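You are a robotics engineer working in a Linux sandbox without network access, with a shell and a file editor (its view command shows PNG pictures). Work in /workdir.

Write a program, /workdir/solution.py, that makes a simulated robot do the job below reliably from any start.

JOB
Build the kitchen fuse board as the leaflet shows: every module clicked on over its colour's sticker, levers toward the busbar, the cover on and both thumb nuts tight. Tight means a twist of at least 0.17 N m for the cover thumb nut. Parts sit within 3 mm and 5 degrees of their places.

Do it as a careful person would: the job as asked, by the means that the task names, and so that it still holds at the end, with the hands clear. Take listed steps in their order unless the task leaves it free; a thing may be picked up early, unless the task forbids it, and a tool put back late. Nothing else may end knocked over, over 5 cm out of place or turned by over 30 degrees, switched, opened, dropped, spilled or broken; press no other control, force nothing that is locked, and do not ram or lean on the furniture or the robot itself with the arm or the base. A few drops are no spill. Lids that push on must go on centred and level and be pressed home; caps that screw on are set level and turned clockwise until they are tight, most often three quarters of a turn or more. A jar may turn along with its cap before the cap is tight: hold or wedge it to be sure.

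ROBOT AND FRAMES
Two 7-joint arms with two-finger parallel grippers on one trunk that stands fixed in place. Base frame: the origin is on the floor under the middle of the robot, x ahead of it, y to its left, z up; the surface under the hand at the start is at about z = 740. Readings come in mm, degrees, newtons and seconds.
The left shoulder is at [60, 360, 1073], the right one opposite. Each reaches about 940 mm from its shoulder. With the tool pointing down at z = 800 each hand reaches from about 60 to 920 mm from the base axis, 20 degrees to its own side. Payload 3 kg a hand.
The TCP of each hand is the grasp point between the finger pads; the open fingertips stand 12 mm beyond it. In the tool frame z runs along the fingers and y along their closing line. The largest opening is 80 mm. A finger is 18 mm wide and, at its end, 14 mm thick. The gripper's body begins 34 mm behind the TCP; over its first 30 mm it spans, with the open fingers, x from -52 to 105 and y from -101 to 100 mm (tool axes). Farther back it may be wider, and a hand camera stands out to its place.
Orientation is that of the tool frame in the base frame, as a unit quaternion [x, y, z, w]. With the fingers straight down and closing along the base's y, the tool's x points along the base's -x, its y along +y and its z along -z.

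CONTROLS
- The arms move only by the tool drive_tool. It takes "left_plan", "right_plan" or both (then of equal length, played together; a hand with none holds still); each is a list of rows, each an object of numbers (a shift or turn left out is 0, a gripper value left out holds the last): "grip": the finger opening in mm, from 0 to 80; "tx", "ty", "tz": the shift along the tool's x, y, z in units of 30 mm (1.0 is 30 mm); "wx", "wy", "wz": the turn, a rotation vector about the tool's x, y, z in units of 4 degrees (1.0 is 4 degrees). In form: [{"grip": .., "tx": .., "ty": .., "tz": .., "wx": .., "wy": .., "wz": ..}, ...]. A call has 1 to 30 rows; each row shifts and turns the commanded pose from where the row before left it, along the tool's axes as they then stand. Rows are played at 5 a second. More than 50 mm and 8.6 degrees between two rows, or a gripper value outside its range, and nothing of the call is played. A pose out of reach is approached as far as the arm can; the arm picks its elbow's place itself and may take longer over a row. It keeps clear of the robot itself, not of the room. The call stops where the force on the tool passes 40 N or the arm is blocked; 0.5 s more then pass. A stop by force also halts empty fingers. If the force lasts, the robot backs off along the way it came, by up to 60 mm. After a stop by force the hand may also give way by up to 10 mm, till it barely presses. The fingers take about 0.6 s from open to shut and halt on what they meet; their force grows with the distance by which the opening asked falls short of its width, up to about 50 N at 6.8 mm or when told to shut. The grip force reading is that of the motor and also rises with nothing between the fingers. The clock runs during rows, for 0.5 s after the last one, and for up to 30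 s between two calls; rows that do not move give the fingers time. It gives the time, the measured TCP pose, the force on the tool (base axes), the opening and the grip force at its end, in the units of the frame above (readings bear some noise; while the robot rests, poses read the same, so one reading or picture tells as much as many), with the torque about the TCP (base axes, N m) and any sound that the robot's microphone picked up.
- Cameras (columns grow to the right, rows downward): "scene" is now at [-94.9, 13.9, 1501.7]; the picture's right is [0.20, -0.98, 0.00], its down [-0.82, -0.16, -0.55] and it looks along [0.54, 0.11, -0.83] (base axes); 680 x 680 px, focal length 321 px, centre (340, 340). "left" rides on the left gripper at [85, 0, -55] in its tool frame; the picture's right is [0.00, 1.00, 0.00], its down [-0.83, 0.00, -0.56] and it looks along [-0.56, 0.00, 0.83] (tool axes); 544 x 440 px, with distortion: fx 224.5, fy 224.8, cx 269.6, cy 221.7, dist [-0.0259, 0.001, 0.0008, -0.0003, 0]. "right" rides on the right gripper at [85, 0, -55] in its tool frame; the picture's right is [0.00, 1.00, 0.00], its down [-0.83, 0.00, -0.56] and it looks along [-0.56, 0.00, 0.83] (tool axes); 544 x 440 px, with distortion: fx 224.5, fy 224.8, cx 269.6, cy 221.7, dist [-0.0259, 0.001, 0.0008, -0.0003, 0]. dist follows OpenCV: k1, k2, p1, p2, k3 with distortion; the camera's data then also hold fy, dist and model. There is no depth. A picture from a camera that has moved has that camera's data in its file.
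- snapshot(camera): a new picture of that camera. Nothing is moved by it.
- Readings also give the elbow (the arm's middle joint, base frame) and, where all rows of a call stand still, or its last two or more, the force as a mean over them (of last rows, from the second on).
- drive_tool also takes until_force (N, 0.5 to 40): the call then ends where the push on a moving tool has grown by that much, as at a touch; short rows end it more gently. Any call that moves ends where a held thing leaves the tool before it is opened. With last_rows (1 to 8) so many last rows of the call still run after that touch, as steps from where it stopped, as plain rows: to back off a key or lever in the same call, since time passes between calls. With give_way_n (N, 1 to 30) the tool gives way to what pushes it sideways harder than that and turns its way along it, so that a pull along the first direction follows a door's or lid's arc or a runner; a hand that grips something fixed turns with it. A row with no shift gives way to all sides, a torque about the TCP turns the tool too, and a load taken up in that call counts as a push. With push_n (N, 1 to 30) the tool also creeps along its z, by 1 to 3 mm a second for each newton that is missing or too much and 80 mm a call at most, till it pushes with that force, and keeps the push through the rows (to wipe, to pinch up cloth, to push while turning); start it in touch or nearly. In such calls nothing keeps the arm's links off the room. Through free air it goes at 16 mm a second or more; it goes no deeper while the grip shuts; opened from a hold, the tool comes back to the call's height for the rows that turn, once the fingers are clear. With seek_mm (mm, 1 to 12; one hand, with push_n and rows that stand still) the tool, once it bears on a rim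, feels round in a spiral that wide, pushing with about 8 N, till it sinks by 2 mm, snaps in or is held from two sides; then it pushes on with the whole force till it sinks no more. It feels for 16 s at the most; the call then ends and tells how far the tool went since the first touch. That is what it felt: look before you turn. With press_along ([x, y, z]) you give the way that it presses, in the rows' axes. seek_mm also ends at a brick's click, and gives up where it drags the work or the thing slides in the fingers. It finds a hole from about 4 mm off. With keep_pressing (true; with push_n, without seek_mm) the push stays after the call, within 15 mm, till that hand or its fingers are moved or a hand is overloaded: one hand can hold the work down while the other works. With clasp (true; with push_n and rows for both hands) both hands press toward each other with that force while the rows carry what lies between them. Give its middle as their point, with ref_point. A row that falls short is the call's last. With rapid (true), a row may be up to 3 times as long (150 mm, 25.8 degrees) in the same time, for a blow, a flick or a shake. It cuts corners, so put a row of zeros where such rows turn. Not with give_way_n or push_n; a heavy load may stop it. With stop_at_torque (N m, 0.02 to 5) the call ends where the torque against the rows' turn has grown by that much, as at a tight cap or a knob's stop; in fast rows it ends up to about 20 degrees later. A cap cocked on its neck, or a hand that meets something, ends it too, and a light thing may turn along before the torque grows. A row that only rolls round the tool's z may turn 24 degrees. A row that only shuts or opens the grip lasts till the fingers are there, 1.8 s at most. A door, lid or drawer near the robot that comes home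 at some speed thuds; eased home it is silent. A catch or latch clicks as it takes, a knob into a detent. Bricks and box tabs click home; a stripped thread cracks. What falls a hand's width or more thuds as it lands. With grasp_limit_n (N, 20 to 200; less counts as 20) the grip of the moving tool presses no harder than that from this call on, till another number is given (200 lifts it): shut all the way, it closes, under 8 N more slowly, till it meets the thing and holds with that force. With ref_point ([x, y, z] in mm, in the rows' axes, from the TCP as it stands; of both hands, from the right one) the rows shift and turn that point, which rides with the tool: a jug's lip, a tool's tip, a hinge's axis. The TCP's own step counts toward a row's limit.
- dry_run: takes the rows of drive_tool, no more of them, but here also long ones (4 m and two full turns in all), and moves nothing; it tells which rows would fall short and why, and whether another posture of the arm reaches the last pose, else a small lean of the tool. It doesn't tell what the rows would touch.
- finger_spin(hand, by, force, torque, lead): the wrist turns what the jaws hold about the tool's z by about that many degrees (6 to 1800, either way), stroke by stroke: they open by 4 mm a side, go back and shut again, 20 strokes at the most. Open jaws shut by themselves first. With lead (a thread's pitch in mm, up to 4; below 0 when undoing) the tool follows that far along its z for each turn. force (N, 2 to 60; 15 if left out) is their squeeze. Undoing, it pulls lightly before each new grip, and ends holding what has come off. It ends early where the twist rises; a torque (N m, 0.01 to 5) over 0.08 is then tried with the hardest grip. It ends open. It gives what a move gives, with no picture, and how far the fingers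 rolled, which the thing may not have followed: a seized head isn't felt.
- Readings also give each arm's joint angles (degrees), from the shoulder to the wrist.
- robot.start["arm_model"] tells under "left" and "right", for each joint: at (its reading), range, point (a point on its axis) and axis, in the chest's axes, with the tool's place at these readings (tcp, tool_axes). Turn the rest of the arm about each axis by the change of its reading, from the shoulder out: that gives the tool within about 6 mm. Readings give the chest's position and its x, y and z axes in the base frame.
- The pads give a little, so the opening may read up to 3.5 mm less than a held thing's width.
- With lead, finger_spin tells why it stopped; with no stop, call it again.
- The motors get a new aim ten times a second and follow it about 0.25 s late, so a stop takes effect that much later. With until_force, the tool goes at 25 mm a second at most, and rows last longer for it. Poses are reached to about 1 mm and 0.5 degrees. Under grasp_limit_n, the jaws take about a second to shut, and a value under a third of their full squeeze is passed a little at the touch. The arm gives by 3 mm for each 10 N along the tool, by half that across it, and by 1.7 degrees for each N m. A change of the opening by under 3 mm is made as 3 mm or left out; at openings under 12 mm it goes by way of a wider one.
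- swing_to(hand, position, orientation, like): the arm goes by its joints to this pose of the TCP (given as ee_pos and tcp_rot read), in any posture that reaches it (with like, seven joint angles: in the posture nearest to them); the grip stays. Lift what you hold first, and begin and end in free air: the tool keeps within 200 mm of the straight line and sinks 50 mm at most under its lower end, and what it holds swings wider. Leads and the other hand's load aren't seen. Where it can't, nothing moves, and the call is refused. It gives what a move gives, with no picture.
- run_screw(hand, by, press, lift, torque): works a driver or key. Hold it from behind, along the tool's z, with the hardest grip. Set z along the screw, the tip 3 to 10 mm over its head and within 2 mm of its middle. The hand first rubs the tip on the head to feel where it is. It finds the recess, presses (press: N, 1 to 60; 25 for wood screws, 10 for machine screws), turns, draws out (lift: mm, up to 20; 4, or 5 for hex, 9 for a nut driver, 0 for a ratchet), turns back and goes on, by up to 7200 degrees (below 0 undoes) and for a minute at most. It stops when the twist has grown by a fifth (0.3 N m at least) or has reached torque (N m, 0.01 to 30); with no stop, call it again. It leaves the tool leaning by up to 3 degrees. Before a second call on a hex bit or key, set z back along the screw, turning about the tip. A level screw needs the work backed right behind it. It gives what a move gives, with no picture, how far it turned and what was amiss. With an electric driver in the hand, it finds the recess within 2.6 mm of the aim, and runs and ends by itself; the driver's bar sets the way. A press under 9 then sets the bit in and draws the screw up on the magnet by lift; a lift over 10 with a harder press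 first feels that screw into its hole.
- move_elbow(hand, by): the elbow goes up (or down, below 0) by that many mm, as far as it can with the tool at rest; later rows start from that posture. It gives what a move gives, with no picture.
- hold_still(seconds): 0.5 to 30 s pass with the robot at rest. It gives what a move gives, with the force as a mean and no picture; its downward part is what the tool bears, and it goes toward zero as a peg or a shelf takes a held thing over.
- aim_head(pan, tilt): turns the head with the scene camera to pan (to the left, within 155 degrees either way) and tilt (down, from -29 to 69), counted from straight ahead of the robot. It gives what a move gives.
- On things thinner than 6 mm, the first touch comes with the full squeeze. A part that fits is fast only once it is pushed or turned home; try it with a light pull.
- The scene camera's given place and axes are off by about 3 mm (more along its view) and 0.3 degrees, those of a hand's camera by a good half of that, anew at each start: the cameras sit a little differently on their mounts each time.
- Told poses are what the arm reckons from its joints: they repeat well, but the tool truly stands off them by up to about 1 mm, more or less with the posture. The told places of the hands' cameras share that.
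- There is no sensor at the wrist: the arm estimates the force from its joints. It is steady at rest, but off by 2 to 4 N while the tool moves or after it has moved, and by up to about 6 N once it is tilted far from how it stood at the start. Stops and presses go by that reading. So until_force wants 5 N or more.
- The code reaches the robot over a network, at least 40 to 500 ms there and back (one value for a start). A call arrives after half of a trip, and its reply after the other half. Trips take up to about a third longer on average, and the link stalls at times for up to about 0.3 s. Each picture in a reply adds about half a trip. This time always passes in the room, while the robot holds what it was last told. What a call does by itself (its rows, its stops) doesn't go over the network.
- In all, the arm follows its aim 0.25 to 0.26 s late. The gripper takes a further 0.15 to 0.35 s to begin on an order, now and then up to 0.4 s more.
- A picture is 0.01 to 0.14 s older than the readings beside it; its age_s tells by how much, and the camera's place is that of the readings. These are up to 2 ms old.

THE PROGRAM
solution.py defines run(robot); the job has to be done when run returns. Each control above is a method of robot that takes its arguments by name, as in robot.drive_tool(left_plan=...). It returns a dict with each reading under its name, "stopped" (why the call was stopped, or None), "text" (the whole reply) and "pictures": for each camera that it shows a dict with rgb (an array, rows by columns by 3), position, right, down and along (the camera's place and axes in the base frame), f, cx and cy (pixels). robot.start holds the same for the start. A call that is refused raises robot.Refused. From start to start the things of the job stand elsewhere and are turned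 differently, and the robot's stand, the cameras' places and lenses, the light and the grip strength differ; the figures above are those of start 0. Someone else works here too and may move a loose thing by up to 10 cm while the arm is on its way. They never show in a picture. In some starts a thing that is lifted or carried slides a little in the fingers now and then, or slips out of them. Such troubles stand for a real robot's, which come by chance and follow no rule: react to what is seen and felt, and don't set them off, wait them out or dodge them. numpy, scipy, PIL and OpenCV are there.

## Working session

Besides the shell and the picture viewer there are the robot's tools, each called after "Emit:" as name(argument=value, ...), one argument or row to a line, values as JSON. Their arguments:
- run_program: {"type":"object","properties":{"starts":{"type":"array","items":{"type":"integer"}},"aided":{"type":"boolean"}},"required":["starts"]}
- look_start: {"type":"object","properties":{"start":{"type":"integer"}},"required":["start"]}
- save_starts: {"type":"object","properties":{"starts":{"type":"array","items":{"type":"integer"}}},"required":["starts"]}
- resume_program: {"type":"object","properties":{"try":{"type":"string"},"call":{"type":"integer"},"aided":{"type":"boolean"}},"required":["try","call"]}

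Start 0 reads:
t: 0.0
left_ee_pos: [430.1, 304.5, 1049.4]
left_tcp_rot: [0.0, 1.0, 0.0, -0.002]
left_contact_force: [0.0, 0.0, 0.0]
left_wrist_torque: [0.0, 0.0, 0.0]
left_opening: 80.0
left_grasp_force: 0.0
left_joint angles: [4.3, -29.4, 4.1, 151.1, 2.4, 58.4, 6.6]
left_elbow: [-24.0, 359.8, 1389.0]
right_ee_pos: [563.8, -130.1, 1039.0]
right_tcp_rot: [0.001, 1.0, 0.0, 0.001]
right_contact_force: [0.0, 0.0, 0.0]
right_wrist_torque: [0.0, 0.0, 0.0]
right_opening: 80.0
right_grasp_force: 0.1
right_joint angles: [19.9, 2.9, 4.7, 119.9, -0.4, 57.2, 24.9]
right_elbow: [150.1, -319.9, 1384.0]
chest position: [-0.1, -0.1, 1072.8]
chest axes: [[1.0, -0.0002, 0.0], [0.0002, 1.0, 0.0], [0.0, 0.0, 1.0]]
head pan, tilt: [11.4, 56.5]
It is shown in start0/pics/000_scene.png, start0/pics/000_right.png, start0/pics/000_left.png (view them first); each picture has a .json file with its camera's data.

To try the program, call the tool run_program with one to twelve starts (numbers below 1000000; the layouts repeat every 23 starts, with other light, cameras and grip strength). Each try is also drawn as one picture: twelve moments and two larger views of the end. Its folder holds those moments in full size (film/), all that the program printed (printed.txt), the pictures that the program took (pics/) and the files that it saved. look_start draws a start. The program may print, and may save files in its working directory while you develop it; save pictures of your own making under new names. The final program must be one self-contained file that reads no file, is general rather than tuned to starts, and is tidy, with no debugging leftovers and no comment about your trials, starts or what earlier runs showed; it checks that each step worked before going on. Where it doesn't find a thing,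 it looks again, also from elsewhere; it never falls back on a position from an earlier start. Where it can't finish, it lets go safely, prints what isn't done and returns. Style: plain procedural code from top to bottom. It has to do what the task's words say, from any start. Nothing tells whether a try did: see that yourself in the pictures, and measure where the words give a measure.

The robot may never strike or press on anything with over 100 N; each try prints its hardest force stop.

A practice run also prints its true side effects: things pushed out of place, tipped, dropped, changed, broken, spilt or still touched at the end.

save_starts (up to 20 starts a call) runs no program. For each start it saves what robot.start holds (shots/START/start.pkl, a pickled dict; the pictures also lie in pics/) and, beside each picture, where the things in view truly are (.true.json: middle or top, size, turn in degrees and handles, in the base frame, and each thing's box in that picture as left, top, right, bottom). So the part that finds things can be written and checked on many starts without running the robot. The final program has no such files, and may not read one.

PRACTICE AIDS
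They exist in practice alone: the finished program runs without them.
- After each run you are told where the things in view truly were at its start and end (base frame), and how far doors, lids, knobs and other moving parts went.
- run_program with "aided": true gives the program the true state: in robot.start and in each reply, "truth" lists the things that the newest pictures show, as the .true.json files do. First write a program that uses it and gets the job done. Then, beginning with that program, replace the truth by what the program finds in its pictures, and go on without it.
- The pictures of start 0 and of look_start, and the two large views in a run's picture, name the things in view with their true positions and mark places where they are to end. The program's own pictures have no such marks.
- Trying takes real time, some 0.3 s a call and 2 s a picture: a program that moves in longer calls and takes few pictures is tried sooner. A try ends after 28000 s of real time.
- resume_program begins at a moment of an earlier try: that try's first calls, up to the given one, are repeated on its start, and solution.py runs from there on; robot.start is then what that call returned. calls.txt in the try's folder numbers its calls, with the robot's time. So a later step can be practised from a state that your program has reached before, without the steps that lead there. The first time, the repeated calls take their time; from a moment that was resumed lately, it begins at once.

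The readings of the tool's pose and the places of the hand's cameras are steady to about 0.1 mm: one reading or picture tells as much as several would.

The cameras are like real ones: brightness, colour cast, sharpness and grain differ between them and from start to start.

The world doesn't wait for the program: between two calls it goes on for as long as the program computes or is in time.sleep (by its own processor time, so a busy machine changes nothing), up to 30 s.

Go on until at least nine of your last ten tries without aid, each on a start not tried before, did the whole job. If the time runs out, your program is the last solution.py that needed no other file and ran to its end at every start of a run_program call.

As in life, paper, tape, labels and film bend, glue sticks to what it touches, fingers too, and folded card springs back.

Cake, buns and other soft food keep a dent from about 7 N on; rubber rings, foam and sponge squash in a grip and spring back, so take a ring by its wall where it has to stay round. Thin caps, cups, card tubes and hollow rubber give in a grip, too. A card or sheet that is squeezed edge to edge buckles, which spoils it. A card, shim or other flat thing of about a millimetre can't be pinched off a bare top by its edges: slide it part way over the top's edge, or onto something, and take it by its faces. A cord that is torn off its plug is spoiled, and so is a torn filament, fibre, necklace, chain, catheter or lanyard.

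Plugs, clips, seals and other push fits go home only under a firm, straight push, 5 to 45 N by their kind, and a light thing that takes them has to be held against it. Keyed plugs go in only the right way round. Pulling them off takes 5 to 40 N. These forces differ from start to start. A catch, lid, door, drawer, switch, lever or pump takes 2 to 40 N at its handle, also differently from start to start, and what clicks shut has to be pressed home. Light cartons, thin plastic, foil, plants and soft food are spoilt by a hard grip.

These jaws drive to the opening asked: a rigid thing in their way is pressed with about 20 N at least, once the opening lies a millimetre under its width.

```bash
cd /workdir; ls -laR . | head -50; cat start0/pics/*.json; nproc; free -g; python3 -c "import cv2, scipy, numpy; print(cv2.__version__, scipy.__version__, numpy.__version__)"
```

```text
.:
total 16
drwxr-xr-x  4 agent agent 4096 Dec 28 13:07 .
drwxr-xr-x 22 root  root  4096 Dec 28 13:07 ..
drwxr-xr-x  2 agent agent 4096 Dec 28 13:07 pics
drwxr-xr-x  3 agent agent 4096 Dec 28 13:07 start0

./pics:
total 8
drwxr-xr-x 2 agent agent 4096 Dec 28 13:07 .
drwxr-xr-x 4 agent agent 4096 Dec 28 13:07 ..

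./start0:
total 12
drwxr-xr-x 3 agent agent 4096 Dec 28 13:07 .
drwxr-xr-x 4 agent agent 4096 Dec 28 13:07 ..
drwxr-xr-x 2 agent agent 4096 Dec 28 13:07 pics

./start0/pics:
total 1488
drwxr-xr-x 2 agent agent   4096 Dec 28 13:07 .
drwxr-xr-x 3 agent agent   4096 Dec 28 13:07 ..
-rw-r--r-- 1 agent agent    266 Jan  1  1970 000_left.json
-rw-r--r-- 1 agent agent 354797 Jan  1  1970 000_left.png
-rw-r--r-- 1 agent agent    271 Jan  1  1970 000_right.json
-rw-r--r-- 1 agent agent 392180 Jan  1  1970 000_right.png
-rw-r--r-- 1 agent agent    195 Jan  1  1970 000_scene.json
-rw-r--r-- 1 agent agent 749864 Jan  1  1970 000_scene.png
{"position": [344.8, 305.0, 1105.1], "right": [-0.001, 1.0, 0.0007], "down": [0.8285, 0.0005, 0.56], "along": [0.56, 0.0011, -0.8285], "f": 224.5, "cx": 269.6, "cy": 221.7, "fy": 224.8, "dist": [-0.0259, 0.001, 0.0008, -0.0003, 0], "model": "radial", "age_s": 0.034}{"position": [479.0, -129.8, 1094.3], "right": [0.0003, 1.0, -0.0003], "down": [0.8255, -0.0, 0.5643], "along": [0.5643, -0.0004, -0.8255], "f": 224.5, "cx": 269.6, "cy": 221.7, "fy": 224.8, "dist": [-0.0259, 0.001, 0.0008, -0.0003, 0], "model": "radial", "age_s": 0.018}{"position": [-94.9, 13.9, 1501.7], "right": [0.1973, -0.9803, 0.0], "down": [-0.8179, -0.1646, -0.5513], "along": [0.5404, 0.1088, -0.8343], "f": 321.1, "cx": 340.0, "cy": 340.0, "age_s": 0.049}2
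               total        used        free      shared  buff/cache   available
Mem:               3           0           3           0           0           3
Swap:              0           0           0
4.12.0 1.16.1 2.3.5
```

View /workdir/start0/pics/000_scene.png

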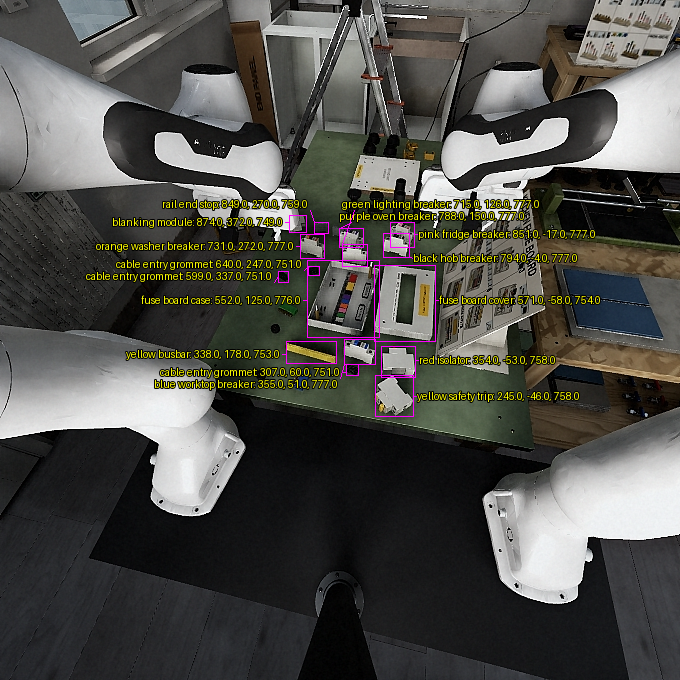

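View /workdir/start0/pics/000_right.png

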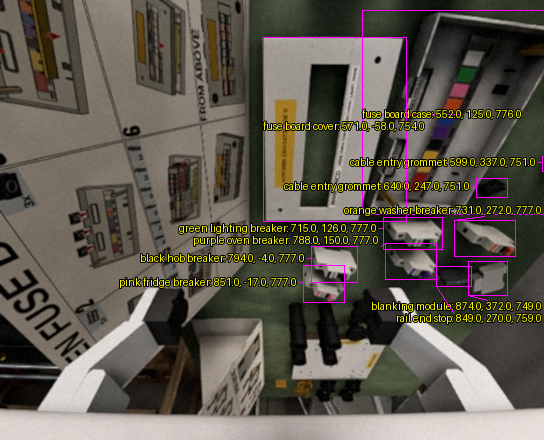

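View /workdir/start0/pics/000_left.png

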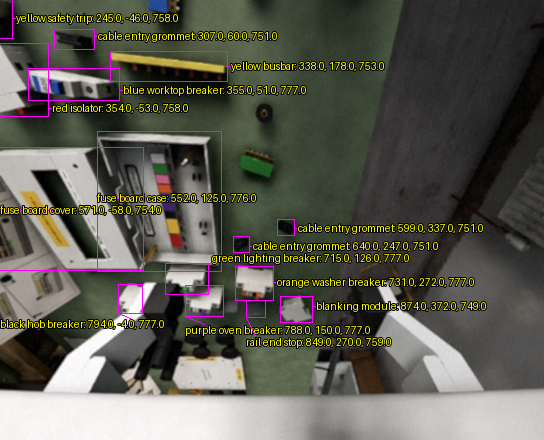

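Emit:
save_starts(
  starts=[0,1,2,3,4,5,6,7,8,9,10,11],
)

```text
shots/0: start.pkl, pics/000_scene.true.json, pics/000_right.true.json, pics/000_left.true.json
shots/1: start.pkl, pics/000_scene.true.json, pics/000_right.true.json, pics/000_left.true.json
shots/2: start.pkl, pics/000_scene.true.json, pics/000_right.true.json, pics/000_left.true.json
shots/3: start.pkl, pics/000_scene.true.json, pics/000_right.true.json, pics/000_left.true.json
shots/4: start.pkl, pics/000_scene.true.json, pics/000_right.true.json, pics/000_left.true.json
shots/5: start.pkl, pics/000_scene.true.json, pics/000_right.true.json, pics/000_left.true.json
shots/6: start.pkl, pics/000_scene.true.json, pics/000_right.true.json, pics/000_left.true.json
shots/7: start.pkl, pics/000_scene.true.json, pics/000_right.true.json, pics/000_left.true.json
shots/8: start.pkl, pics/000_scene.true.json, pics/000_right.true.json, pics/000_left.true.json
shots/9: start.pkl, pics/000_scene.true.json, pics/000_right.true.json, pics/000_left.true.json
shots/10: start.pkl, pics/000_scene.true.json, pics/000_right.true.json, pics/000_left.true.json
shots/11: start.pkl, pics/000_scene.true.json, pics/000_right.true.json, pics/000_left.true.json
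```

```bash
cd /workdir; ls shots/0/pics; cat shots/0/pics/000_scene.true.json; python3 -c "
import pickle
d=pickle.load(open('shots/0/start.pkl','rb'))
for k,v in d.items():
    if k=='pictures':
        for c,p in v.items(): print(c,{a:(b if a!='rgb' else b.shape) for a,b in p.items()})
    else: print(k,':',v)
"
```

```text
000_left.json
000_left.png
000_left.true.json
000_right.json
000_right.png
000_right.true.json
000_scene.json
000_scene.png
000_scene.true.json
{"time_s": 0.0, "things": [{"name": "fuse board case", "centre": [552.0, 125.0, 776.0], "size": [250.0, 160.0, 72.0], "yaw": 177.0, "tilt": 0, "foot_top_z": [740.0, 812.0], "box": [307, 260, 379, 337]}, {"name": "cable entry grommet", "centre": [640.0, 247.0, 751.0], "size": [30.0, 12.0, 23.0], "yaw": 120.0, "tilt": 0, "foot_top_z": [740.0, 763.0], "box": [308, 266, 319, 275]}, {"name": "cable entry grommet", "centre": [599.0, 337.0, 751.0], "size": [30.0, 12.0, 23.0], "yaw": 61.0, "tilt": 0, "foot_top_z": [740.0, 763.0], "box": [278, 271, 288, 282]}, {"name": "cable entry grommet", "centre": [307.0, 60.0, 751.0], "size": [30.0, 12.0, 23.0], "yaw": 79.0, "tilt": 0, "foot_top_z": [740.0, 763.0], "box": [346, 364, 358, 375]}, {"name": "yellow busbar", "centre": [338.0, 178.0, 753.0], "size": [140.0, 16.0, 27.0], "yaw": -97.0, "tilt": 0, "foot_top_z": [740.0, 767.0], "box": [286, 341, 336, 363]}, {"name": "fuse board cover", "centre": [571.0, -58.0, 754.0], "size": [250.0, 160.0, 28.0], "yaw": -180.0, "tilt": 0, "foot_top_z": [740.0, 768.0], "box": [374, 265, 435, 341]}, {"name": "red isolator", "centre": [354.0, -53.0, 758.0], "size": [35.0, 80.0, 74.0], "yaw": -171.0, "tilt": 90, "foot_top_z": [740.0, 775.0], "box": [381, 346, 415, 377]}, {"name": "yellow safety trip", "centre": [245.0, -46.0, 758.0], "size":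 [35.0, 80.0, 74.0], "yaw": -46.0, "tilt": 90, "foot_top_z": [740.0, 775.0], "box": [375, 375, 413, 416]}, {"name": "black hob breaker", "centre": [794.0, -4.0, 777.0], "size": [17.0, 80.0, 74.0], "yaw": 169.0, "tilt": 0, "foot_top_z": [740.0, 814.0], "box": [383, 233, 409, 257]}, {"name": "purple oven breaker", "centre": [788.0, 150.0, 777.0], "size": [17.0, 80.0, 74.0], "yaw": 166.0, "tilt": 0, "foot_top_z": [740.0, 814.0], "box": [339, 228, 363, 247]}, {"name": "blue worktop breaker", "centre": [355.0, 51.0, 777.0], "size": [17.0, 80.0, 74.0], "yaw": 169.0, "tilt": 0, "foot_top_z": [740.0, 814.0], "box": [344, 339, 375, 364]}, {"name": "orange washer breaker", "centre": [731.0, 272.0, 777.0], "size": [17.0, 80.0, 74.0], "yaw": 168.0, "tilt": 0, "foot_top_z": [740.0, 814.0], "box": [300, 234, 324, 258]}, {"name": "pink fridge breaker", "centre": [851.0, -17.0, 777.0], "size": [17.0, 80.0, 74.0], "yaw": 161.0, "tilt": 0, "foot_top_z": [740.0, 814.0], "box": [390, 222, 414, 247]}, {"name": "green lighting breaker", "centre": [715.0, 126.0, 777.0], "size": [17.0, 80.0, 74.0], "yaw": -180.0, "tilt": 0, "foot_top_z": [740.0, 814.0], "box": [342, 244, 367, 266]}, {"name": "blanking module", "centre": [874.0, 372.0, 749.0], "size": [17.0, 80.0, 66.0], "yaw": 116.0, "tilt": 90, "foot_top_z": [740.0, 757.0], "box": [289, 215, 306, 232]}, {"name": "rail end stop", "centre": [849.0, 270.0, 759.0], "size": [9.0, 48.0, 38.0], "yaw": -165.0, "tilt": 0, "foot_top_z": [740.0, 778.0], "box": [314, 222, 328, 233]}]}stopped : None
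text : t: 0.0
left_ee_pos: [430.1, 304.5, 1049.4]
left_tcp_rot: [0.0, 1.0, 0.0, -0.002]
left_contact_force: [0.0, 0.0, 0.0]
left_wrist_torque: [0.0, 0.0, 0.0]
left_opening: 80.0
left_grasp_force: 0.0
left_joint angles: [4.3, -29.4, 4.1, 151.1, 2.4, 58.4, 6.6]
left_elbow: [-24.0, 359.8, 1389.0]
right_ee_pos: [563.8, -130.1, 1039.0]
right_tcp_rot: [0.001, 1.0, 0.0, 0.001]
right_contact_force: [0.0, 0.0, 0.0]
right_wrist_torque: [0.0, 0.0, 0.0]
right_opening: 80.0
right_grasp_force: 0.1
right_joint angles: [19.9, 2.9, 4.7, 119.9, -0.4, 57.2, 24.9]
right_elbow: [150.1, -319.9, 1384.0]
chest position: [-0.1, -0.1, 1072.8]
chest axes: [[1.0, -0.0002, 0.0], [0.0002, 1.0, 0.0], [0.0, 0.0, 1.0]]
head pan, tilt: [11.4, 56.5]
t : 0.0
left_ee_pos : [430.1, 304.5, 1049.4]
left_tcp_rot : [0.0, 1.0, 0.0, -0.002]
left_contact_force : [0.0, 0.0, 0.0]
left_wrist_torque : [0.0, 0.0, 0.0]
left_opening : 80.0
left_grasp_force : 0.0
left_joint angles : [4.3, -29.4, 4.1, 151.1, 2.4, 58.4, 6.6]
left_elbow : [-24.0, 359.8, 1389.0]
right_ee_pos : [563.8, -130.1, 1039.0]
right_tcp_rot : [0.001, 1.0, 0.0, 0.001]
right_contact_force : [0.0, 0.0, 0.0]
right_wrist_torque : [0.0, 0.0, 0.0]
right_opening : 80.0
right_grasp_force : 0.1
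right_joint angles : [19.9, 2.9, 4.7, 119.9, -0.4, 57.2, 24.9]
right_elbow : [150.1, -319.9, 1384.0]
chest position : [-0.1, -0.1, 1072.8]
chest axes : [[1.0, -0.0002, 0.0], [0.0002, 1.0, 0.0], [0.0, 0.0, 1.0]]
head pan, tilt : [11.4, 56.5]
scene {'position': array([ -94.9,   13.9, 1501.7]), 'right': array([ 0.1973, -0.9803,  0.    ]), 'down': array([-0.8179, -0.1646, -0.5513]), 'along': array([ 0.5404,  0.1088, -0.8343]), 'f': 321.1, 'cx': 340.0, 'cy': 340.0, 'age_s': 0.049, 'rgb': (680, 680, 3)}
right {'position': array([ 479. , -129.8, 1094.3]), 'right': array([ 3.e-04,  1.e+00, -3.e-04]), 'down': array([ 0.8255, -0.    ,  0.5643]), 'along': array([ 5.643e-01, -4.000e-04, -8.255e-01]), 'f': 224.5, 'cx': 269.6, 'cy': 221.7, 'fy': 224.8, 'dist': array([-0.0259,  0.001 ,  0.0008, -0.0003,  0.    ]), 'model': 'radial', 'age_s': 0.018, 'rgb': (440, 544, 3)}
left {'position': array([ 344.8,  305. , 1105.1]), 'right': array([-1.e-03,  1.e+00,  7.e-04]), 'down': array([8.285e-01, 5.000e-04, 5.600e-01]), 'along': array([ 0.56  ,  0.0011, -0.8285]), 'f': 224.5, 'cx': 269.6, 'cy': 221.7, 'fy': 224.8, 'dist': array([-0.0259,  0.001 ,  0.0008, -0.0003,  0.    ]), 'model': 'radial', 'age_s': 0.034, 'rgb': (440, 544, 3)}
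arm_model : {'left': {'at': [4.27, -29.44, 4.08, 151.14, 2.36, 58.45, 6.6], 'range': [[-164.0, 164.0], [-99.0, 99.0], [-164.0, 164.0], [6.0, 174.0], [-164.0, 164.0], [-33.0, 179.0], [-209.0, 119.0]], 'point': [[60.0, 360.0, 0.0], [60.0, 360.0, 0.0], [-94.9, 371.6, 275.2], [-23.9, 360.4, 315.6], [343.2, 314.6, 183.7], [343.2, 314.6, 183.7], [430.3, 304.6, 76.4]], 'axis': [[0.0, 0.0, -1.0], [0.0744, 0.9972, 0.0], [0.4902, -0.0366, -0.8708], [0.136, 0.9901, 0.035], [-0.8448, 0.0974, 0.5261], [0.1146, 0.9934, 0.0], [0.0033, -0.0004, 1.0]], 'slides': [False, False, False, False, False, False, False], 'tcp': [430.0, 304.6, -23.6], 'tool_axes': [[-1.0, -0.0003, 0.0033], [-0.0003, 1.0, 0.0004], [-0.0033, 0.0004, -1.0]]}, 'right': {'at': [19.9, 2.87, 4.69, 119.92, -0.37, 57.15, 24.85], 'range': [[-164.0, 164.0], [-99.0, 99.0], [-164.0, 164.0], [6.0, 174.0], [-164.0, 164.0], [-33.0, 179.0], [-209.0, 119.0]], 'point': [[60.0, -360.0, 0.0], [60.0, -360.0, 0.0], [74.9, -354.6, 315.6], [149.8, -320.3, 311.5], [483.8, -166.8, 172.9], [483.8, -166.8, 172.9], [563.8, -130.0, 66.0]], 'axis': [[0.0, 0.0, 1.0], [-0.3404, 0.9403, 0.0], [0.0471, 0.0171, 0.9987], [-0.4161, 0.9093, 0.0041], [0.7636, 0.3519, -0.5414], [-0.4193, 0.9079, -0.0013], [0.0016, -0.0007, -1.0]], 'slides': [False, False, False, False, False, False, False], 'tcp': [564.0, -130.1, -34.0], 'tool_axes': [[-1.0, 0.0011, -0.0016], [0.0011, 1.0, -0.0007], [0.0016, -0.0007, -1.0]]}}
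```

Emit:
save_starts(
  starts=[12,13,14,15,16,17,18,19,20,21,22],
)

```text
shots/12: start.pkl, pics/000_scene.true.json, pics/000_right.true.json, pics/000_left.true.json
shots/13: start.pkl, pics/000_scene.true.json, pics/000_right.true.json, pics/000_left.true.json
shots/14: start.pkl, pics/000_scene.true.json, pics/000_right.true.json, pics/000_left.true.json
shots/15: start.pkl, pics/000_scene.true.json, pics/000_right.true.json, pics/000_left.true.json
shots/16: start.pkl, pics/000_scene.true.json, pics/000_right.true.json, pics/000_left.true.json
shots/17: start.pkl, pics/000_scene.true.json, pics/000_right.true.json, pics/000_left.true.json
shots/18: start.pkl, pics/000_scene.true.json, pics/000_right.true.json, pics/000_left.true.json
shots/19: start.pkl, pics/000_scene.true.json, pics/000_right.true.json, pics/000_left.true.json
shots/20: start.pkl, pics/000_scene.true.json, pics/000_right.true.json, pics/000_left.true.json
shots/21: start.pkl, pics/000_scene.true.json, pics/000_right.true.json, pics/000_left.true.json
shots/22: start.pkl, pics/000_scene.true.json, pics/000_right.true.json, pics/000_left.true.json
```

```bash
cd /workdir; mkdir -p tools view; cat > tools/list.py <<'E'
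import json,sys,glob,pickle
for s in range(23):
    T={}
    seen=[]
    for c in ['scene','left','right']:
        for t in json.load(open(f'shots/{s}/pics/000_{c}.true.json'))['things']:
            k=(t['name'],tuple(t['centre']))
            if k not in T: T[k]=t
    d=pickle.load(open(f'shots/{s}/start.pkl','rb'))
    print('== start',s,d['left_ee_pos'],d['right_ee_pos'],d['head pan, tilt'],d['chest position'])
    for k,t in T.items(): print('   %-24s'%t['name'],[int(v) for v in t['centre']],[int(v) for v in t['size']],int(t['yaw']),t['tilt'],[int(v) for v in t['foot_top_z']],{a:b for a,b in t.items() if a not in('name','centre','size','yaw','tilt','foot_top_z','box')} or '')
E
python3 tools/list.py | head -220
```

```text
== start 0 [430.1, 304.5, 1049.4] [563.8, -130.1, 1039.0] [11.4, 56.5] [-0.1, -0.1, 1072.8]
   fuse board case          [552, 125, 776] [250, 160, 72] 177 0 [740, 812] 
   cable entry grommet      [640, 247, 751] [30, 12, 23] 120 0 [740, 763] 
   cable entry grommet      [599, 337, 751] [30, 12, 23] 61 0 [740, 763] 
   cable entry grommet      [307, 60, 751] [30, 12, 23] 79 0 [740, 763] 
   yellow busbar            [338, 178, 753] [140, 16, 27] -97 0 [740, 767] 
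   fuse board cover         [571, -58, 754] [250, 160, 28] -180 0 [740, 768] 
   red isolator             [354, -53, 758] [35, 80, 74] -171 90 [740, 775] 
   yellow safety trip       [245, -46, 758] [35, 80, 74] -46 90 [740, 775] 
   black hob breaker        [794, -4, 777] [17, 80, 74] 169 0 [740, 814] 
   purple oven breaker      [788, 150, 777] [17, 80, 74] 166 0 [740, 814] 
   blue worktop breaker     [355, 51, 777] [17, 80, 74] 169 0 [740, 814] 
   orange washer breaker    [731, 272, 777] [17, 80, 74] 168 0 [740, 814] 
   pink fridge breaker      [851, -17, 777] [17, 80, 74] 161 0 [740, 814] 
   green lighting breaker   [715, 126, 777] [17, 80, 74] -180 0 [740, 814] 
   blanking module          [874, 372, 749] [17, 80, 66] 116 90 [740, 757] 
   rail end stop            [849, 270, 759] [9, 48, 38] -165 0 [740, 778] 
== start 1 [550.9, 369.9, 998.3] [606.3, -157.9, 1004.2] [-2.6, 54.1] [-0.1, -0.2, 1073.2]
   fuse board case          [522, 87, 776] [250, 160, 72] 172 0 [740, 812] 
   cable entry grommet      [346, 207, 751] [30, 12, 23] 129 0 [740, 763] 
   cable entry grommet      [245, 97, 751] [30, 12, 23] -54 0 [740, 763] 
   cable entry grommet      [358, -27, 751] [30, 12, 23] -125 0 [740, 763] 
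   yellow busbar            [564, 236, 753] [140, 16, 27] -179 0 [740, 767] 
   fuse board cover         [557, -120, 754] [250, 160, 28] 177 0 [740, 768] 
   red isolator             [342, -178, 758] [35, 80, 74] 51 90 [740, 775] 
   yellow safety trip       [259, -140, 758] [35, 80, 74] -8 90 [740, 775] 
   black hob breaker        [775, -8, 777] [17, 80, 74] 179 0 [740, 814] 
   purple oven breaker      [869, -95, 777] [17, 80, 74] -179 0 [740, 814] 
   blue worktop breaker     [403, -70, 777] [17, 80, 74] 180 0 [740, 814] 
   orange washer breaker    [741, 146, 777] [17, 80, 74] -176 0 [740, 814] 
   pink fridge breaker      [759, -119, 777] [17, 80, 74] -168 0 [740, 814] 
   green lighting breaker   [707, 22, 777] [17, 80, 74] -174 0 [740, 814] 
   blanking module          [906, 209, 749] [17, 80, 66] -16 90 [740, 757] 
   rail end stop            [815, 111, 759] [9, 48, 38] -151 0 [740, 778] 
== start 2 [576.6, 285.2, 1024.4] [528.6, -234.6, 1078.2] [-9.5, 55.1] [0.1, 0.0, 1073.0]
   fuse board case          [564, -25, 776] [250, 160, 72] 180 0 [740, 812] 
   cable entry grommet      [279, -42, 751] [30, 12, 23] -82 0 [740, 763] 
   cable entry grommet      [364, -250, 751] [30, 12, 23] 113 0 [740, 763] 
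   cable entry grommet      [310, -78, 751] [30, 12, 23] 97 0 [740, 763] 
   yellow busbar            [282, 52, 753] [140, 16, 27] 178 0 [740, 767] 
   fuse board cover         [579, -226, 754] [250, 160, 28] -180 0 [740, 768] 
   red isolator             [537, 137, 758] [35, 80, 74] 104 90 [740, 775] 
   yellow safety trip       [271, -288, 758] [35, 80, 74] -115 90 [740, 775] 
   black hob breaker        [794, -41, 777] [17, 80, 74] 172 0 [740, 814] 
   purple oven breaker      [884, -88, 777] [17, 80, 74] 180 0 [740, 814] 
   blue worktop breaker     [391, -175, 777] [17, 80, 74] 160 0 [740, 814] 
   orange washer breaker    [694, 120, 777] [17, 80, 74] 165 0 [740, 814] 
   pink fridge breaker      [848, -93, 777] [17, 80, 74] 179 0 [740, 814] 
   green lighting breaker   [731, 19, 777] [17, 80, 74] -155 0 [740, 814] 
   blanking module          [822, -243, 749] [17, 80, 66] 175 90 [740, 757] 
   rail end stop            [804, 41, 759] [9, 48, 38] 166 0 [740, 778] 
== start 3 [601.8, 187.1, 1062.3] [600.0, -294.3, 1045.5] [-8.9, 54.6] [-0.3, -0.2, 1072.9]
   fuse board case          [569, -14, 776] [250, 160, 72] -178 0 [740, 812] 
   cable entry grommet      [519, 223, 751] [30, 12, 23] -28 0 [740, 763] 
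   cable entry grommet      [241, -46, 751] [30, 12, 23] -118 0 [740, 763] 
   cable entry grommet      [300, -34, 751] [30, 12, 23] 13 0 [740, 763] 
   yellow busbar            [253, 152, 753] [140, 16, 27] 60 0 [740, 767] 
   fuse board cover         [570, -207, 754] [250, 160, 28] 180 0 [740, 768] 
   red isolator             [389, -269, 758] [35, 80, 74] 105 90 [740, 775] 
   yellow safety trip       [318, -110, 758] [35, 80, 74] -158 90 [740, 775] 
   black hob breaker        [792, -31, 777] [17, 80, 74] -173 0 [740, 814] 
   purple oven breaker      [754, -221, 777] [17, 80, 74] -172 0 [740, 814] 
   blue worktop breaker     [408, -159, 777] [17, 80, 74] -179 0 [740, 814] 
   orange washer breaker    [734, 63, 777] [17, 80, 74] -173 0 [740, 814] 
   pink fridge breaker      [814, -199, 777] [17, 80, 74] 147 0 [740, 814] 
   green lighting breaker   [745, -74, 777] [17, 80, 74] 175 0 [740, 814] 
   blanking module          [812, 162, 749] [17, 80, 66] 3 90 [740, 757] 
   rail end stop            [871, -88, 759] [9, 48, 38] -158 0 [740, 778] 
== start 4 [557.6, 335.6, 1080.3] [542.7, -176.0, 1093.5] [-7.0, 49.9] [0.3, 0.0, 1072.9]
   fuse board case          [565, 20, 776] [250, 160, 72] -179 0 [740, 812] 
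   cable entry grommet      [361, 225, 751] [30, 12, 23] -156 0 [740, 763] 
   cable entry grommet      [429, 263, 751] [30, 12, 23] -38 0 [740, 763] 
   cable entry grommet      [294, -188, 751] [30, 12, 23] 114 0 [740, 763] 
   yellow busbar            [234, 44, 753] [140, 16, 27] 97 0 [740, 767] 
   fuse board cover         [570, -157, 754] [250, 160, 28] 180 0 [740, 768] 
   red isolator             [303, -99, 777] [35, 80, 74] 163 0 [740, 814] 
   yellow safety trip       [308, 64, 758] [35, 80, 74] 178 90 [740, 775] 
   black hob breaker        [791, -6, 777] [17, 80, 74] 170 0 [740, 814] 
   purple oven breaker      [899, -118, 777] [17, 80, 74] 168 0 [740, 814] 
   blue worktop breaker     [399, -168, 777] [17, 80, 74] 175 0 [740, 814] 
   orange washer breaker    [674, 181, 777] [17, 80, 74] 160 0 [740, 814] 
   pink fridge breaker      [742, -141, 777] [17, 80, 74] -162 0 [740, 814] 
   green lighting breaker   [745, 12, 777] [17, 80, 74] 180 0 [740, 814] 
   blanking module          [563, 242, 749] [17, 80, 66] 169 90 [740, 757] 
   rail end stop            [838, -56, 759] [9, 48, 38] -161 0 [740, 778] 
== start 5 [561.1, 357.4, 993.8] [586.3, -181.7, 1006.5] [1.6, 55.7] [-0.2, 0.0, 1073.1]
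   fuse board case          [524, 126, 776] [250, 160, 72] 178 0 [740, 812] 
   cable entry grommet      [258, -16, 751] [30, 12, 23] 63 0 [740, 763] 
   cable entry grommet      [537, 288, 751] [30, 12, 23] -159 0 [740, 763] 
   cable entry grommet      [251, 46, 751] [30, 12, 23] -132 0 [740, 763] 
   yellow busbar            [360, 125, 753] [140, 16, 27] 80 0 [740, 767] 
   fuse board cover         [555, -67, 754] [250, 160, 28] -178 0 [740, 768] 
   red isolator             [306, -103, 758] [35, 80, 74] -11 90 [740, 775] 
   yellow safety trip       [317, 308, 758] [35, 80, 74] -125 90 [740, 775] 
   black hob breaker        [747, -59, 777] [17, 80, 74] -145 0 [740, 814] 
   purple oven breaker      [875, -17, 777] [17, 80, 74] 174 0 [740, 814] 
   blue worktop breaker     [394, -39, 777] [17, 80, 74] 177 0 [740, 814] 
   orange washer breaker    [774, 156, 777] [17, 80, 74] -166 0 [740, 814] 
   pink fridge breaker      [799, 43, 777] [17, 80, 74] -144 0 [740, 814] 
   green lighting breaker   [716, 93, 777] [17, 80, 74] -159 0 [740, 814] 
   blanking module          [690, 310, 749] [17, 80, 66] 151 90 [740, 757] 
   rail end stop            [796, 291, 759] [9, 48, 38] -166 0 [740, 778] 
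== start 6 [510.8, 242.6, 1088.4] [603.3, -245.1, 1026.5] [2.7, 56.7] [0.1, -0.1, 1072.9]
   fuse board case          [575, 23, 776] [250, 160, 72] -178 0 [740, 812] 
   cable entry grommet      [354, 196, 751] [30, 12, 23] -97 0 [740, 763] 
   cable entry grommet      [495, 156, 751] [30, 12, 23] -156 0 [740, 763] 
   cable entry grommet      [409, 4, 751] [30, 12, 23] 8 0 [740, 763] 
   yellow busbar            [224, -5, 753] [140, 16, 27] -90 0 [740, 767] 
   fuse board cover         [563, -166, 754] [250, 160, 28] 179 0 [740, 768] 
   red isolator             [339, -216, 758] [35, 80, 74] 79 90 [740, 775] 
   yellow safety trip       [384, 114, 758] [35, 80, 74] 102 90 [740, 775] 
   black hob breaker        [796, -41, 777] [17, 80, 74] 177 0 [740, 814] 
   purple oven breaker      [890, -15, 777] [17, 80, 74] 179 0 [740, 814] 
   blue worktop breaker     [403, -120, 777] [17, 80, 74] 180 0 [740, 814] 
   orange washer breaker    [743, 57, 777] [17, 80, 74] 163 0 [740, 814] 
   pink fridge breaker      [774, -165, 777] [17, 80, 74] -150 0 [740, 814] 
   green lighting breaker   [759, -54, 777] [17, 80, 74] 179 0 [740, 814] 
   blanking module          [614, 255, 749] [17, 80, 66] -170 90 [740, 757] 
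   rail end stop            [826, 190, 759] [9, 48, 38] -147 0 [740, 778] 
== start 7 [542.5, 253.4, 1083.6] [511.7, -187.2, 1035.1] [1.4, 55.8] [0.0, 0.1, 1072.9]
   fuse board case          [578, 76, 776] [250, 160, 72] -111 0 [740, 812] 
   cable entry grommet      [557, -116, 751] [30, 12, 23] -46 0 [740, 763] 
   cable entry grommet      [353, -326, 751] [30, 12, 23] 155 0 [740, 763] 
   cable entry grommet      [420, 117, 751] [30, 12, 23] -5 0 [740, 763] 
   yellow busbar            [313, 105, 753] [140, 16, 27] -125 0 [740, 767] 
   fuse board cover         [567, -262, 754] [250, 160, 28] 176 0 [740, 768] 
   red isolator             [351, -223, 777] [35, 80, 74] 180 0 [740, 814] 
   yellow safety trip       [250, -156, 758] [35, 80, 74] -94 90 [740, 775] 
   black hob breaker        [785, -195, 777] [17, 80, 74] -162 0 [740, 814] 
   purple oven breaker      [895, -189, 777] [17, 80, 74] 178 0 [740, 814] 
   blue worktop breaker     [404, -248, 777] [17, 80, 74] 175 0 [740, 814] 
   orange washer breaker    [732, -16, 777] [17, 80, 74] -171 0 [740, 814] 
   pink fridge breaker      [786, -78, 777] [17, 80, 74] 165 0 [740, 814] 
   green lighting breaker   [729, -194, 777] [17, 80, 74] 172 0 [740, 814] 
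   blanking module          [837, 69, 749] [17, 80, 66] 103 90 [740, 757] 
   rail end stop            [728, -98, 759] [9, 48, 38] -179 0 [740, 778] 
== start 8 [529.5, 180.9, 1068.1] [657.8, -227.1, 991.4] [4.3, 52.5] [-0.0, -0.1, 1073.2]
   fuse board case          [576, 35, 776] [250, 160, 72] -177 0 [740, 812] 
   cable entry grommet      [391, 51, 751] [30, 12, 23] 168 0 [740, 763] 
   cable entry grommet      [522, 260, 751] [30, 12, 23] 35 0 [740, 763] 
   cable entry grommet      [270, 23, 751] [30, 12, 23] -19 0 [740, 763] 
   yellow busbar            [304, 157, 753] [140, 16, 27] 79 0 [740, 767] 
   fuse board cover         [574, -166, 754] [250, 160, 28] 177 0 [740, 768] 
   red isolator             [340, -216, 758] [35, 80, 74] 18 90 [740, 775] 
   yellow safety trip       [251, -159, 758] [35, 80, 74] 9 90 [740, 775] 
   black hob breaker        [785, -54, 777] [17, 80, 74] 174 0 [740, 814] 
   purple oven breaker      [879, -84, 777] [17, 80, 74] -179 0 [740, 814] 
   blue worktop breaker     [389, -17, 777] [17, 80, 74] 149 0 [740, 814] 
   orange washer breaker    [767, 118, 777] [17, 80, 74] -171 0 [740, 814] 
   pink fridge breaker      [827, -83, 777] [17, 80, 74] 174 0 [740, 814] 
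   green lighting breaker   [739, -37, 777] [17, 80, 74] 170 0 [740, 814] 
   blanking module          [841, 162, 749] [17, 80, 66] -2 90 [740, 757] 
   rail end stop            [832, 55, 759] [9, 48, 38] -165 0 [740, 778] 
== start 9 [622.1, 272.6, 1045.7] [598.4, -209.3, 1073.2] [-3.9, 52.7] [0.0, 0.2, 1072.9]
   fuse board case          [584, 33, 776] [250, 160, 72] 178 0 [740, 812] 
   cable entry grommet      [357, -46, 751] [30, 12, 23] 166 0 [740, 763] 
   cable entry grommet      [340, -231, 751] [30, 12, 23] -54 0 [740, 763] 
   cable entry grommet      [470, 177, 751] [30, 12, 23] 140 0 [740, 763] 
   yellow busbar            [401, 220, 753] [140, 16, 27] 85 0 [740, 767] 
   fuse board cover         [582, -176, 754] [250, 160, 28] 179 0 [740, 768] 
   red isolator             [336, -124, 777] [35, 80, 74] 173 0 [740, 814] 
   yellow safety trip       [239, -146, 777] [35, 80, 74] 180 0 [740, 814] 
   black hob breaker        [791, 72, 777] [17, 80, 74] -171 0 [740, 814] 
   purple oven breaker      [901, -47, 777] [17, 80, 74] -179 0 [740, 814] 
   blue worktop breaker     [398, -134, 777] [17, 80, 74] -178 0 [740, 814] 
   orange washer breaker    [659, 198, 777] [17, 80, 74] 148 0 [740, 814] 
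   pink fridge breaker      [815, -161, 777] [17, 80, 74] 161 0 [740, 814] 
   green lighting breaker   [746, -111, 777] [17, 80, 74] 165 0 [740, 814] 
   blanking module          [551, 224, 749] [17, 80, 66] -65 90 [740, 757] 
   rail end stop            [757, 154, 759] [9, 48, 38] -163 0 [740, 778] 
== start 10 [552.9, 182.9, 1000.0] [493.4, -299.6, 1036.4] [-10.5, 52.7] [0.1, 0.0, 1073.0]
   fuse board case          [579, -48, 776] [250, 160, 72] 179 0 [740, 812] 
   cable entry grommet      [599, 135, 751] [30, 12, 23] -20 0 [740, 763] 
   cable entry grommet      [240, -284, 751] [30, 12, 23] 147 0 [740, 763] 
   cable entry grommet      [487, 214, 751] [30, 12, 23] -88 0 [740, 763] 
   yellow busbar            [292, 167, 753] [140, 16, 27] 109 0 [740, 767] 
   fuse board cover         [575, -243, 754] [250, 160, 28] 178 0 [740, 768] 
   red isolator             [323, -98, 758] [35, 80, 74] -44 90 [740, 775] 
   yellow safety trip       [357, -356, 758] [35, 80, 74] -104 90 [740, 775] 
   black hob breaker        [784, -133, 777] [17, 80, 74] -168 0 [740, 814] 
   purple oven breaker      [882, -258, 777] [17, 80, 74] -164 0 [740, 814] 
   blue worktop breaker     [386, -249, 777] [17, 80, 74] 159 0 [740, 814] 
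   orange washer breaker    [753, -28, 777] [17, 80, 74] -166 0 [740, 814] 
   pink fridge breaker      [858, -154, 777] [17, 80, 74] -168 0 [740, 814] 
   green lighting breaker   [735, -142, 777] [17, 80, 74] 177 0 [740, 814] 
   blanking module          [800, -259, 749] [17, 80, 66] 5 90 [740, 757] 
   rail end stop            [834, -20, 759] [9, 48, 38] -164 0 [740, 778] 
== start 11 [620.5, 289.6, 1076.4] [533.8, -222.0, 1013.9] [-5.4, 47.1] [0.0, -0.1, 1073.0]
   fuse board case          [591, 124, 776] [250, 160, 72] 98 0 [740, 812] 
   cable entry grommet      [258, -182, 751] [30, 12, 23] -4 0 [740, 763] 
   cable entry grommet      [241, 80, 751] [30, 12, 23] 86 0 [740, 763] 
   cable entry grommet      [296, 199, 751] [30, 12, 23] 67 0 [740, 763] 
   yellow busbar            [388, 46, 753] [140, 16, 27] 78 0 [740, 767] 
   fuse board cover         [572, -143, 754] [250, 160, 28] -173 0 [740, 768] 
   red isolator             [354, -123, 777] [35, 80, 74] 176 0 [740, 814] 
   yellow safety trip       [271, -100, 758] [35, 80, 74] 96 90 [740, 775] 
   black hob breaker        [775, -152, 777] [17, 80, 74] -148 0 [740, 814] 
   purple oven breaker      [911, -66, 777] [17, 80, 74] -174 0 [740, 814] 
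   blue worktop breaker     [403, -163, 777] [17, 80, 74] -176 0 [740, 814] 
   orange washer breaker    [733, 138, 777] [17, 80, 74] -159 0 [740, 814] 
   pink fridge breaker      [801, -27, 777] [17, 80, 74] -176 0 [740, 814] 
   green lighting breaker   [733, 8, 777] [17, 80, 74] -179 0 [740, 814] 
   blanking module          [787, 96, 773] [17, 80, 66] -175 0 [740, 806] 
   rail end stop            [858, -16, 759] [9, 48, 38] 157 0 [740, 778] 
== start 12 [563.1, 362.3, 1016.5] [639.3, -237.2, 1042.7] [-3.5, 51.0] [0.0, -0.1, 1073.0]
   fuse board case          [570, 35, 776] [250, 160, 72] 180 0 [740, 812] 
   cable entry grommet      [405, 2, 751] [30, 12, 23] -95 0 [740, 763] 
   cable entry grommet      [488, 179, 751] [30, 12, 23] 77 0 [740, 763] 
   cable entry grommet      [324, 5, 751] [30, 12, 23] -149 0 [740, 763] 
   yellow busbar            [422, 205, 753] [140, 16, 27] -94 0 [740, 767] 
   fuse board cover         [569, -151, 754] [250, 160, 28] 180 0 [740, 768] 
   red isolator             [345, -88, 777] [35, 80, 74] 179 0 [740, 814] 
   yellow safety trip       [263, -80, 777] [35, 80, 74] -165 0 [740, 814] 
   black hob breaker        [787, 4, 777] [17, 80, 74] -159 0 [740, 814] 
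   purple oven breaker      [900, -90, 777] [17, 80, 74] -158 0 [740, 814] 
   blue worktop breaker     [391, -176, 777] [17, 80, 74] -177 0 [740, 814] 
   orange washer breaker    [692, 194, 777] [17, 80, 74] -162 0 [740, 814] 
   pink fridge breaker      [811, -109, 777] [17, 80, 74] -175 0 [740, 814] 
   green lighting breaker   [729, -61, 777] [17, 80, 74] -172 0 [740, 814] 
   blanking module          [747, -174, 749] [17, 80, 66] -175 90 [740, 757] 
```

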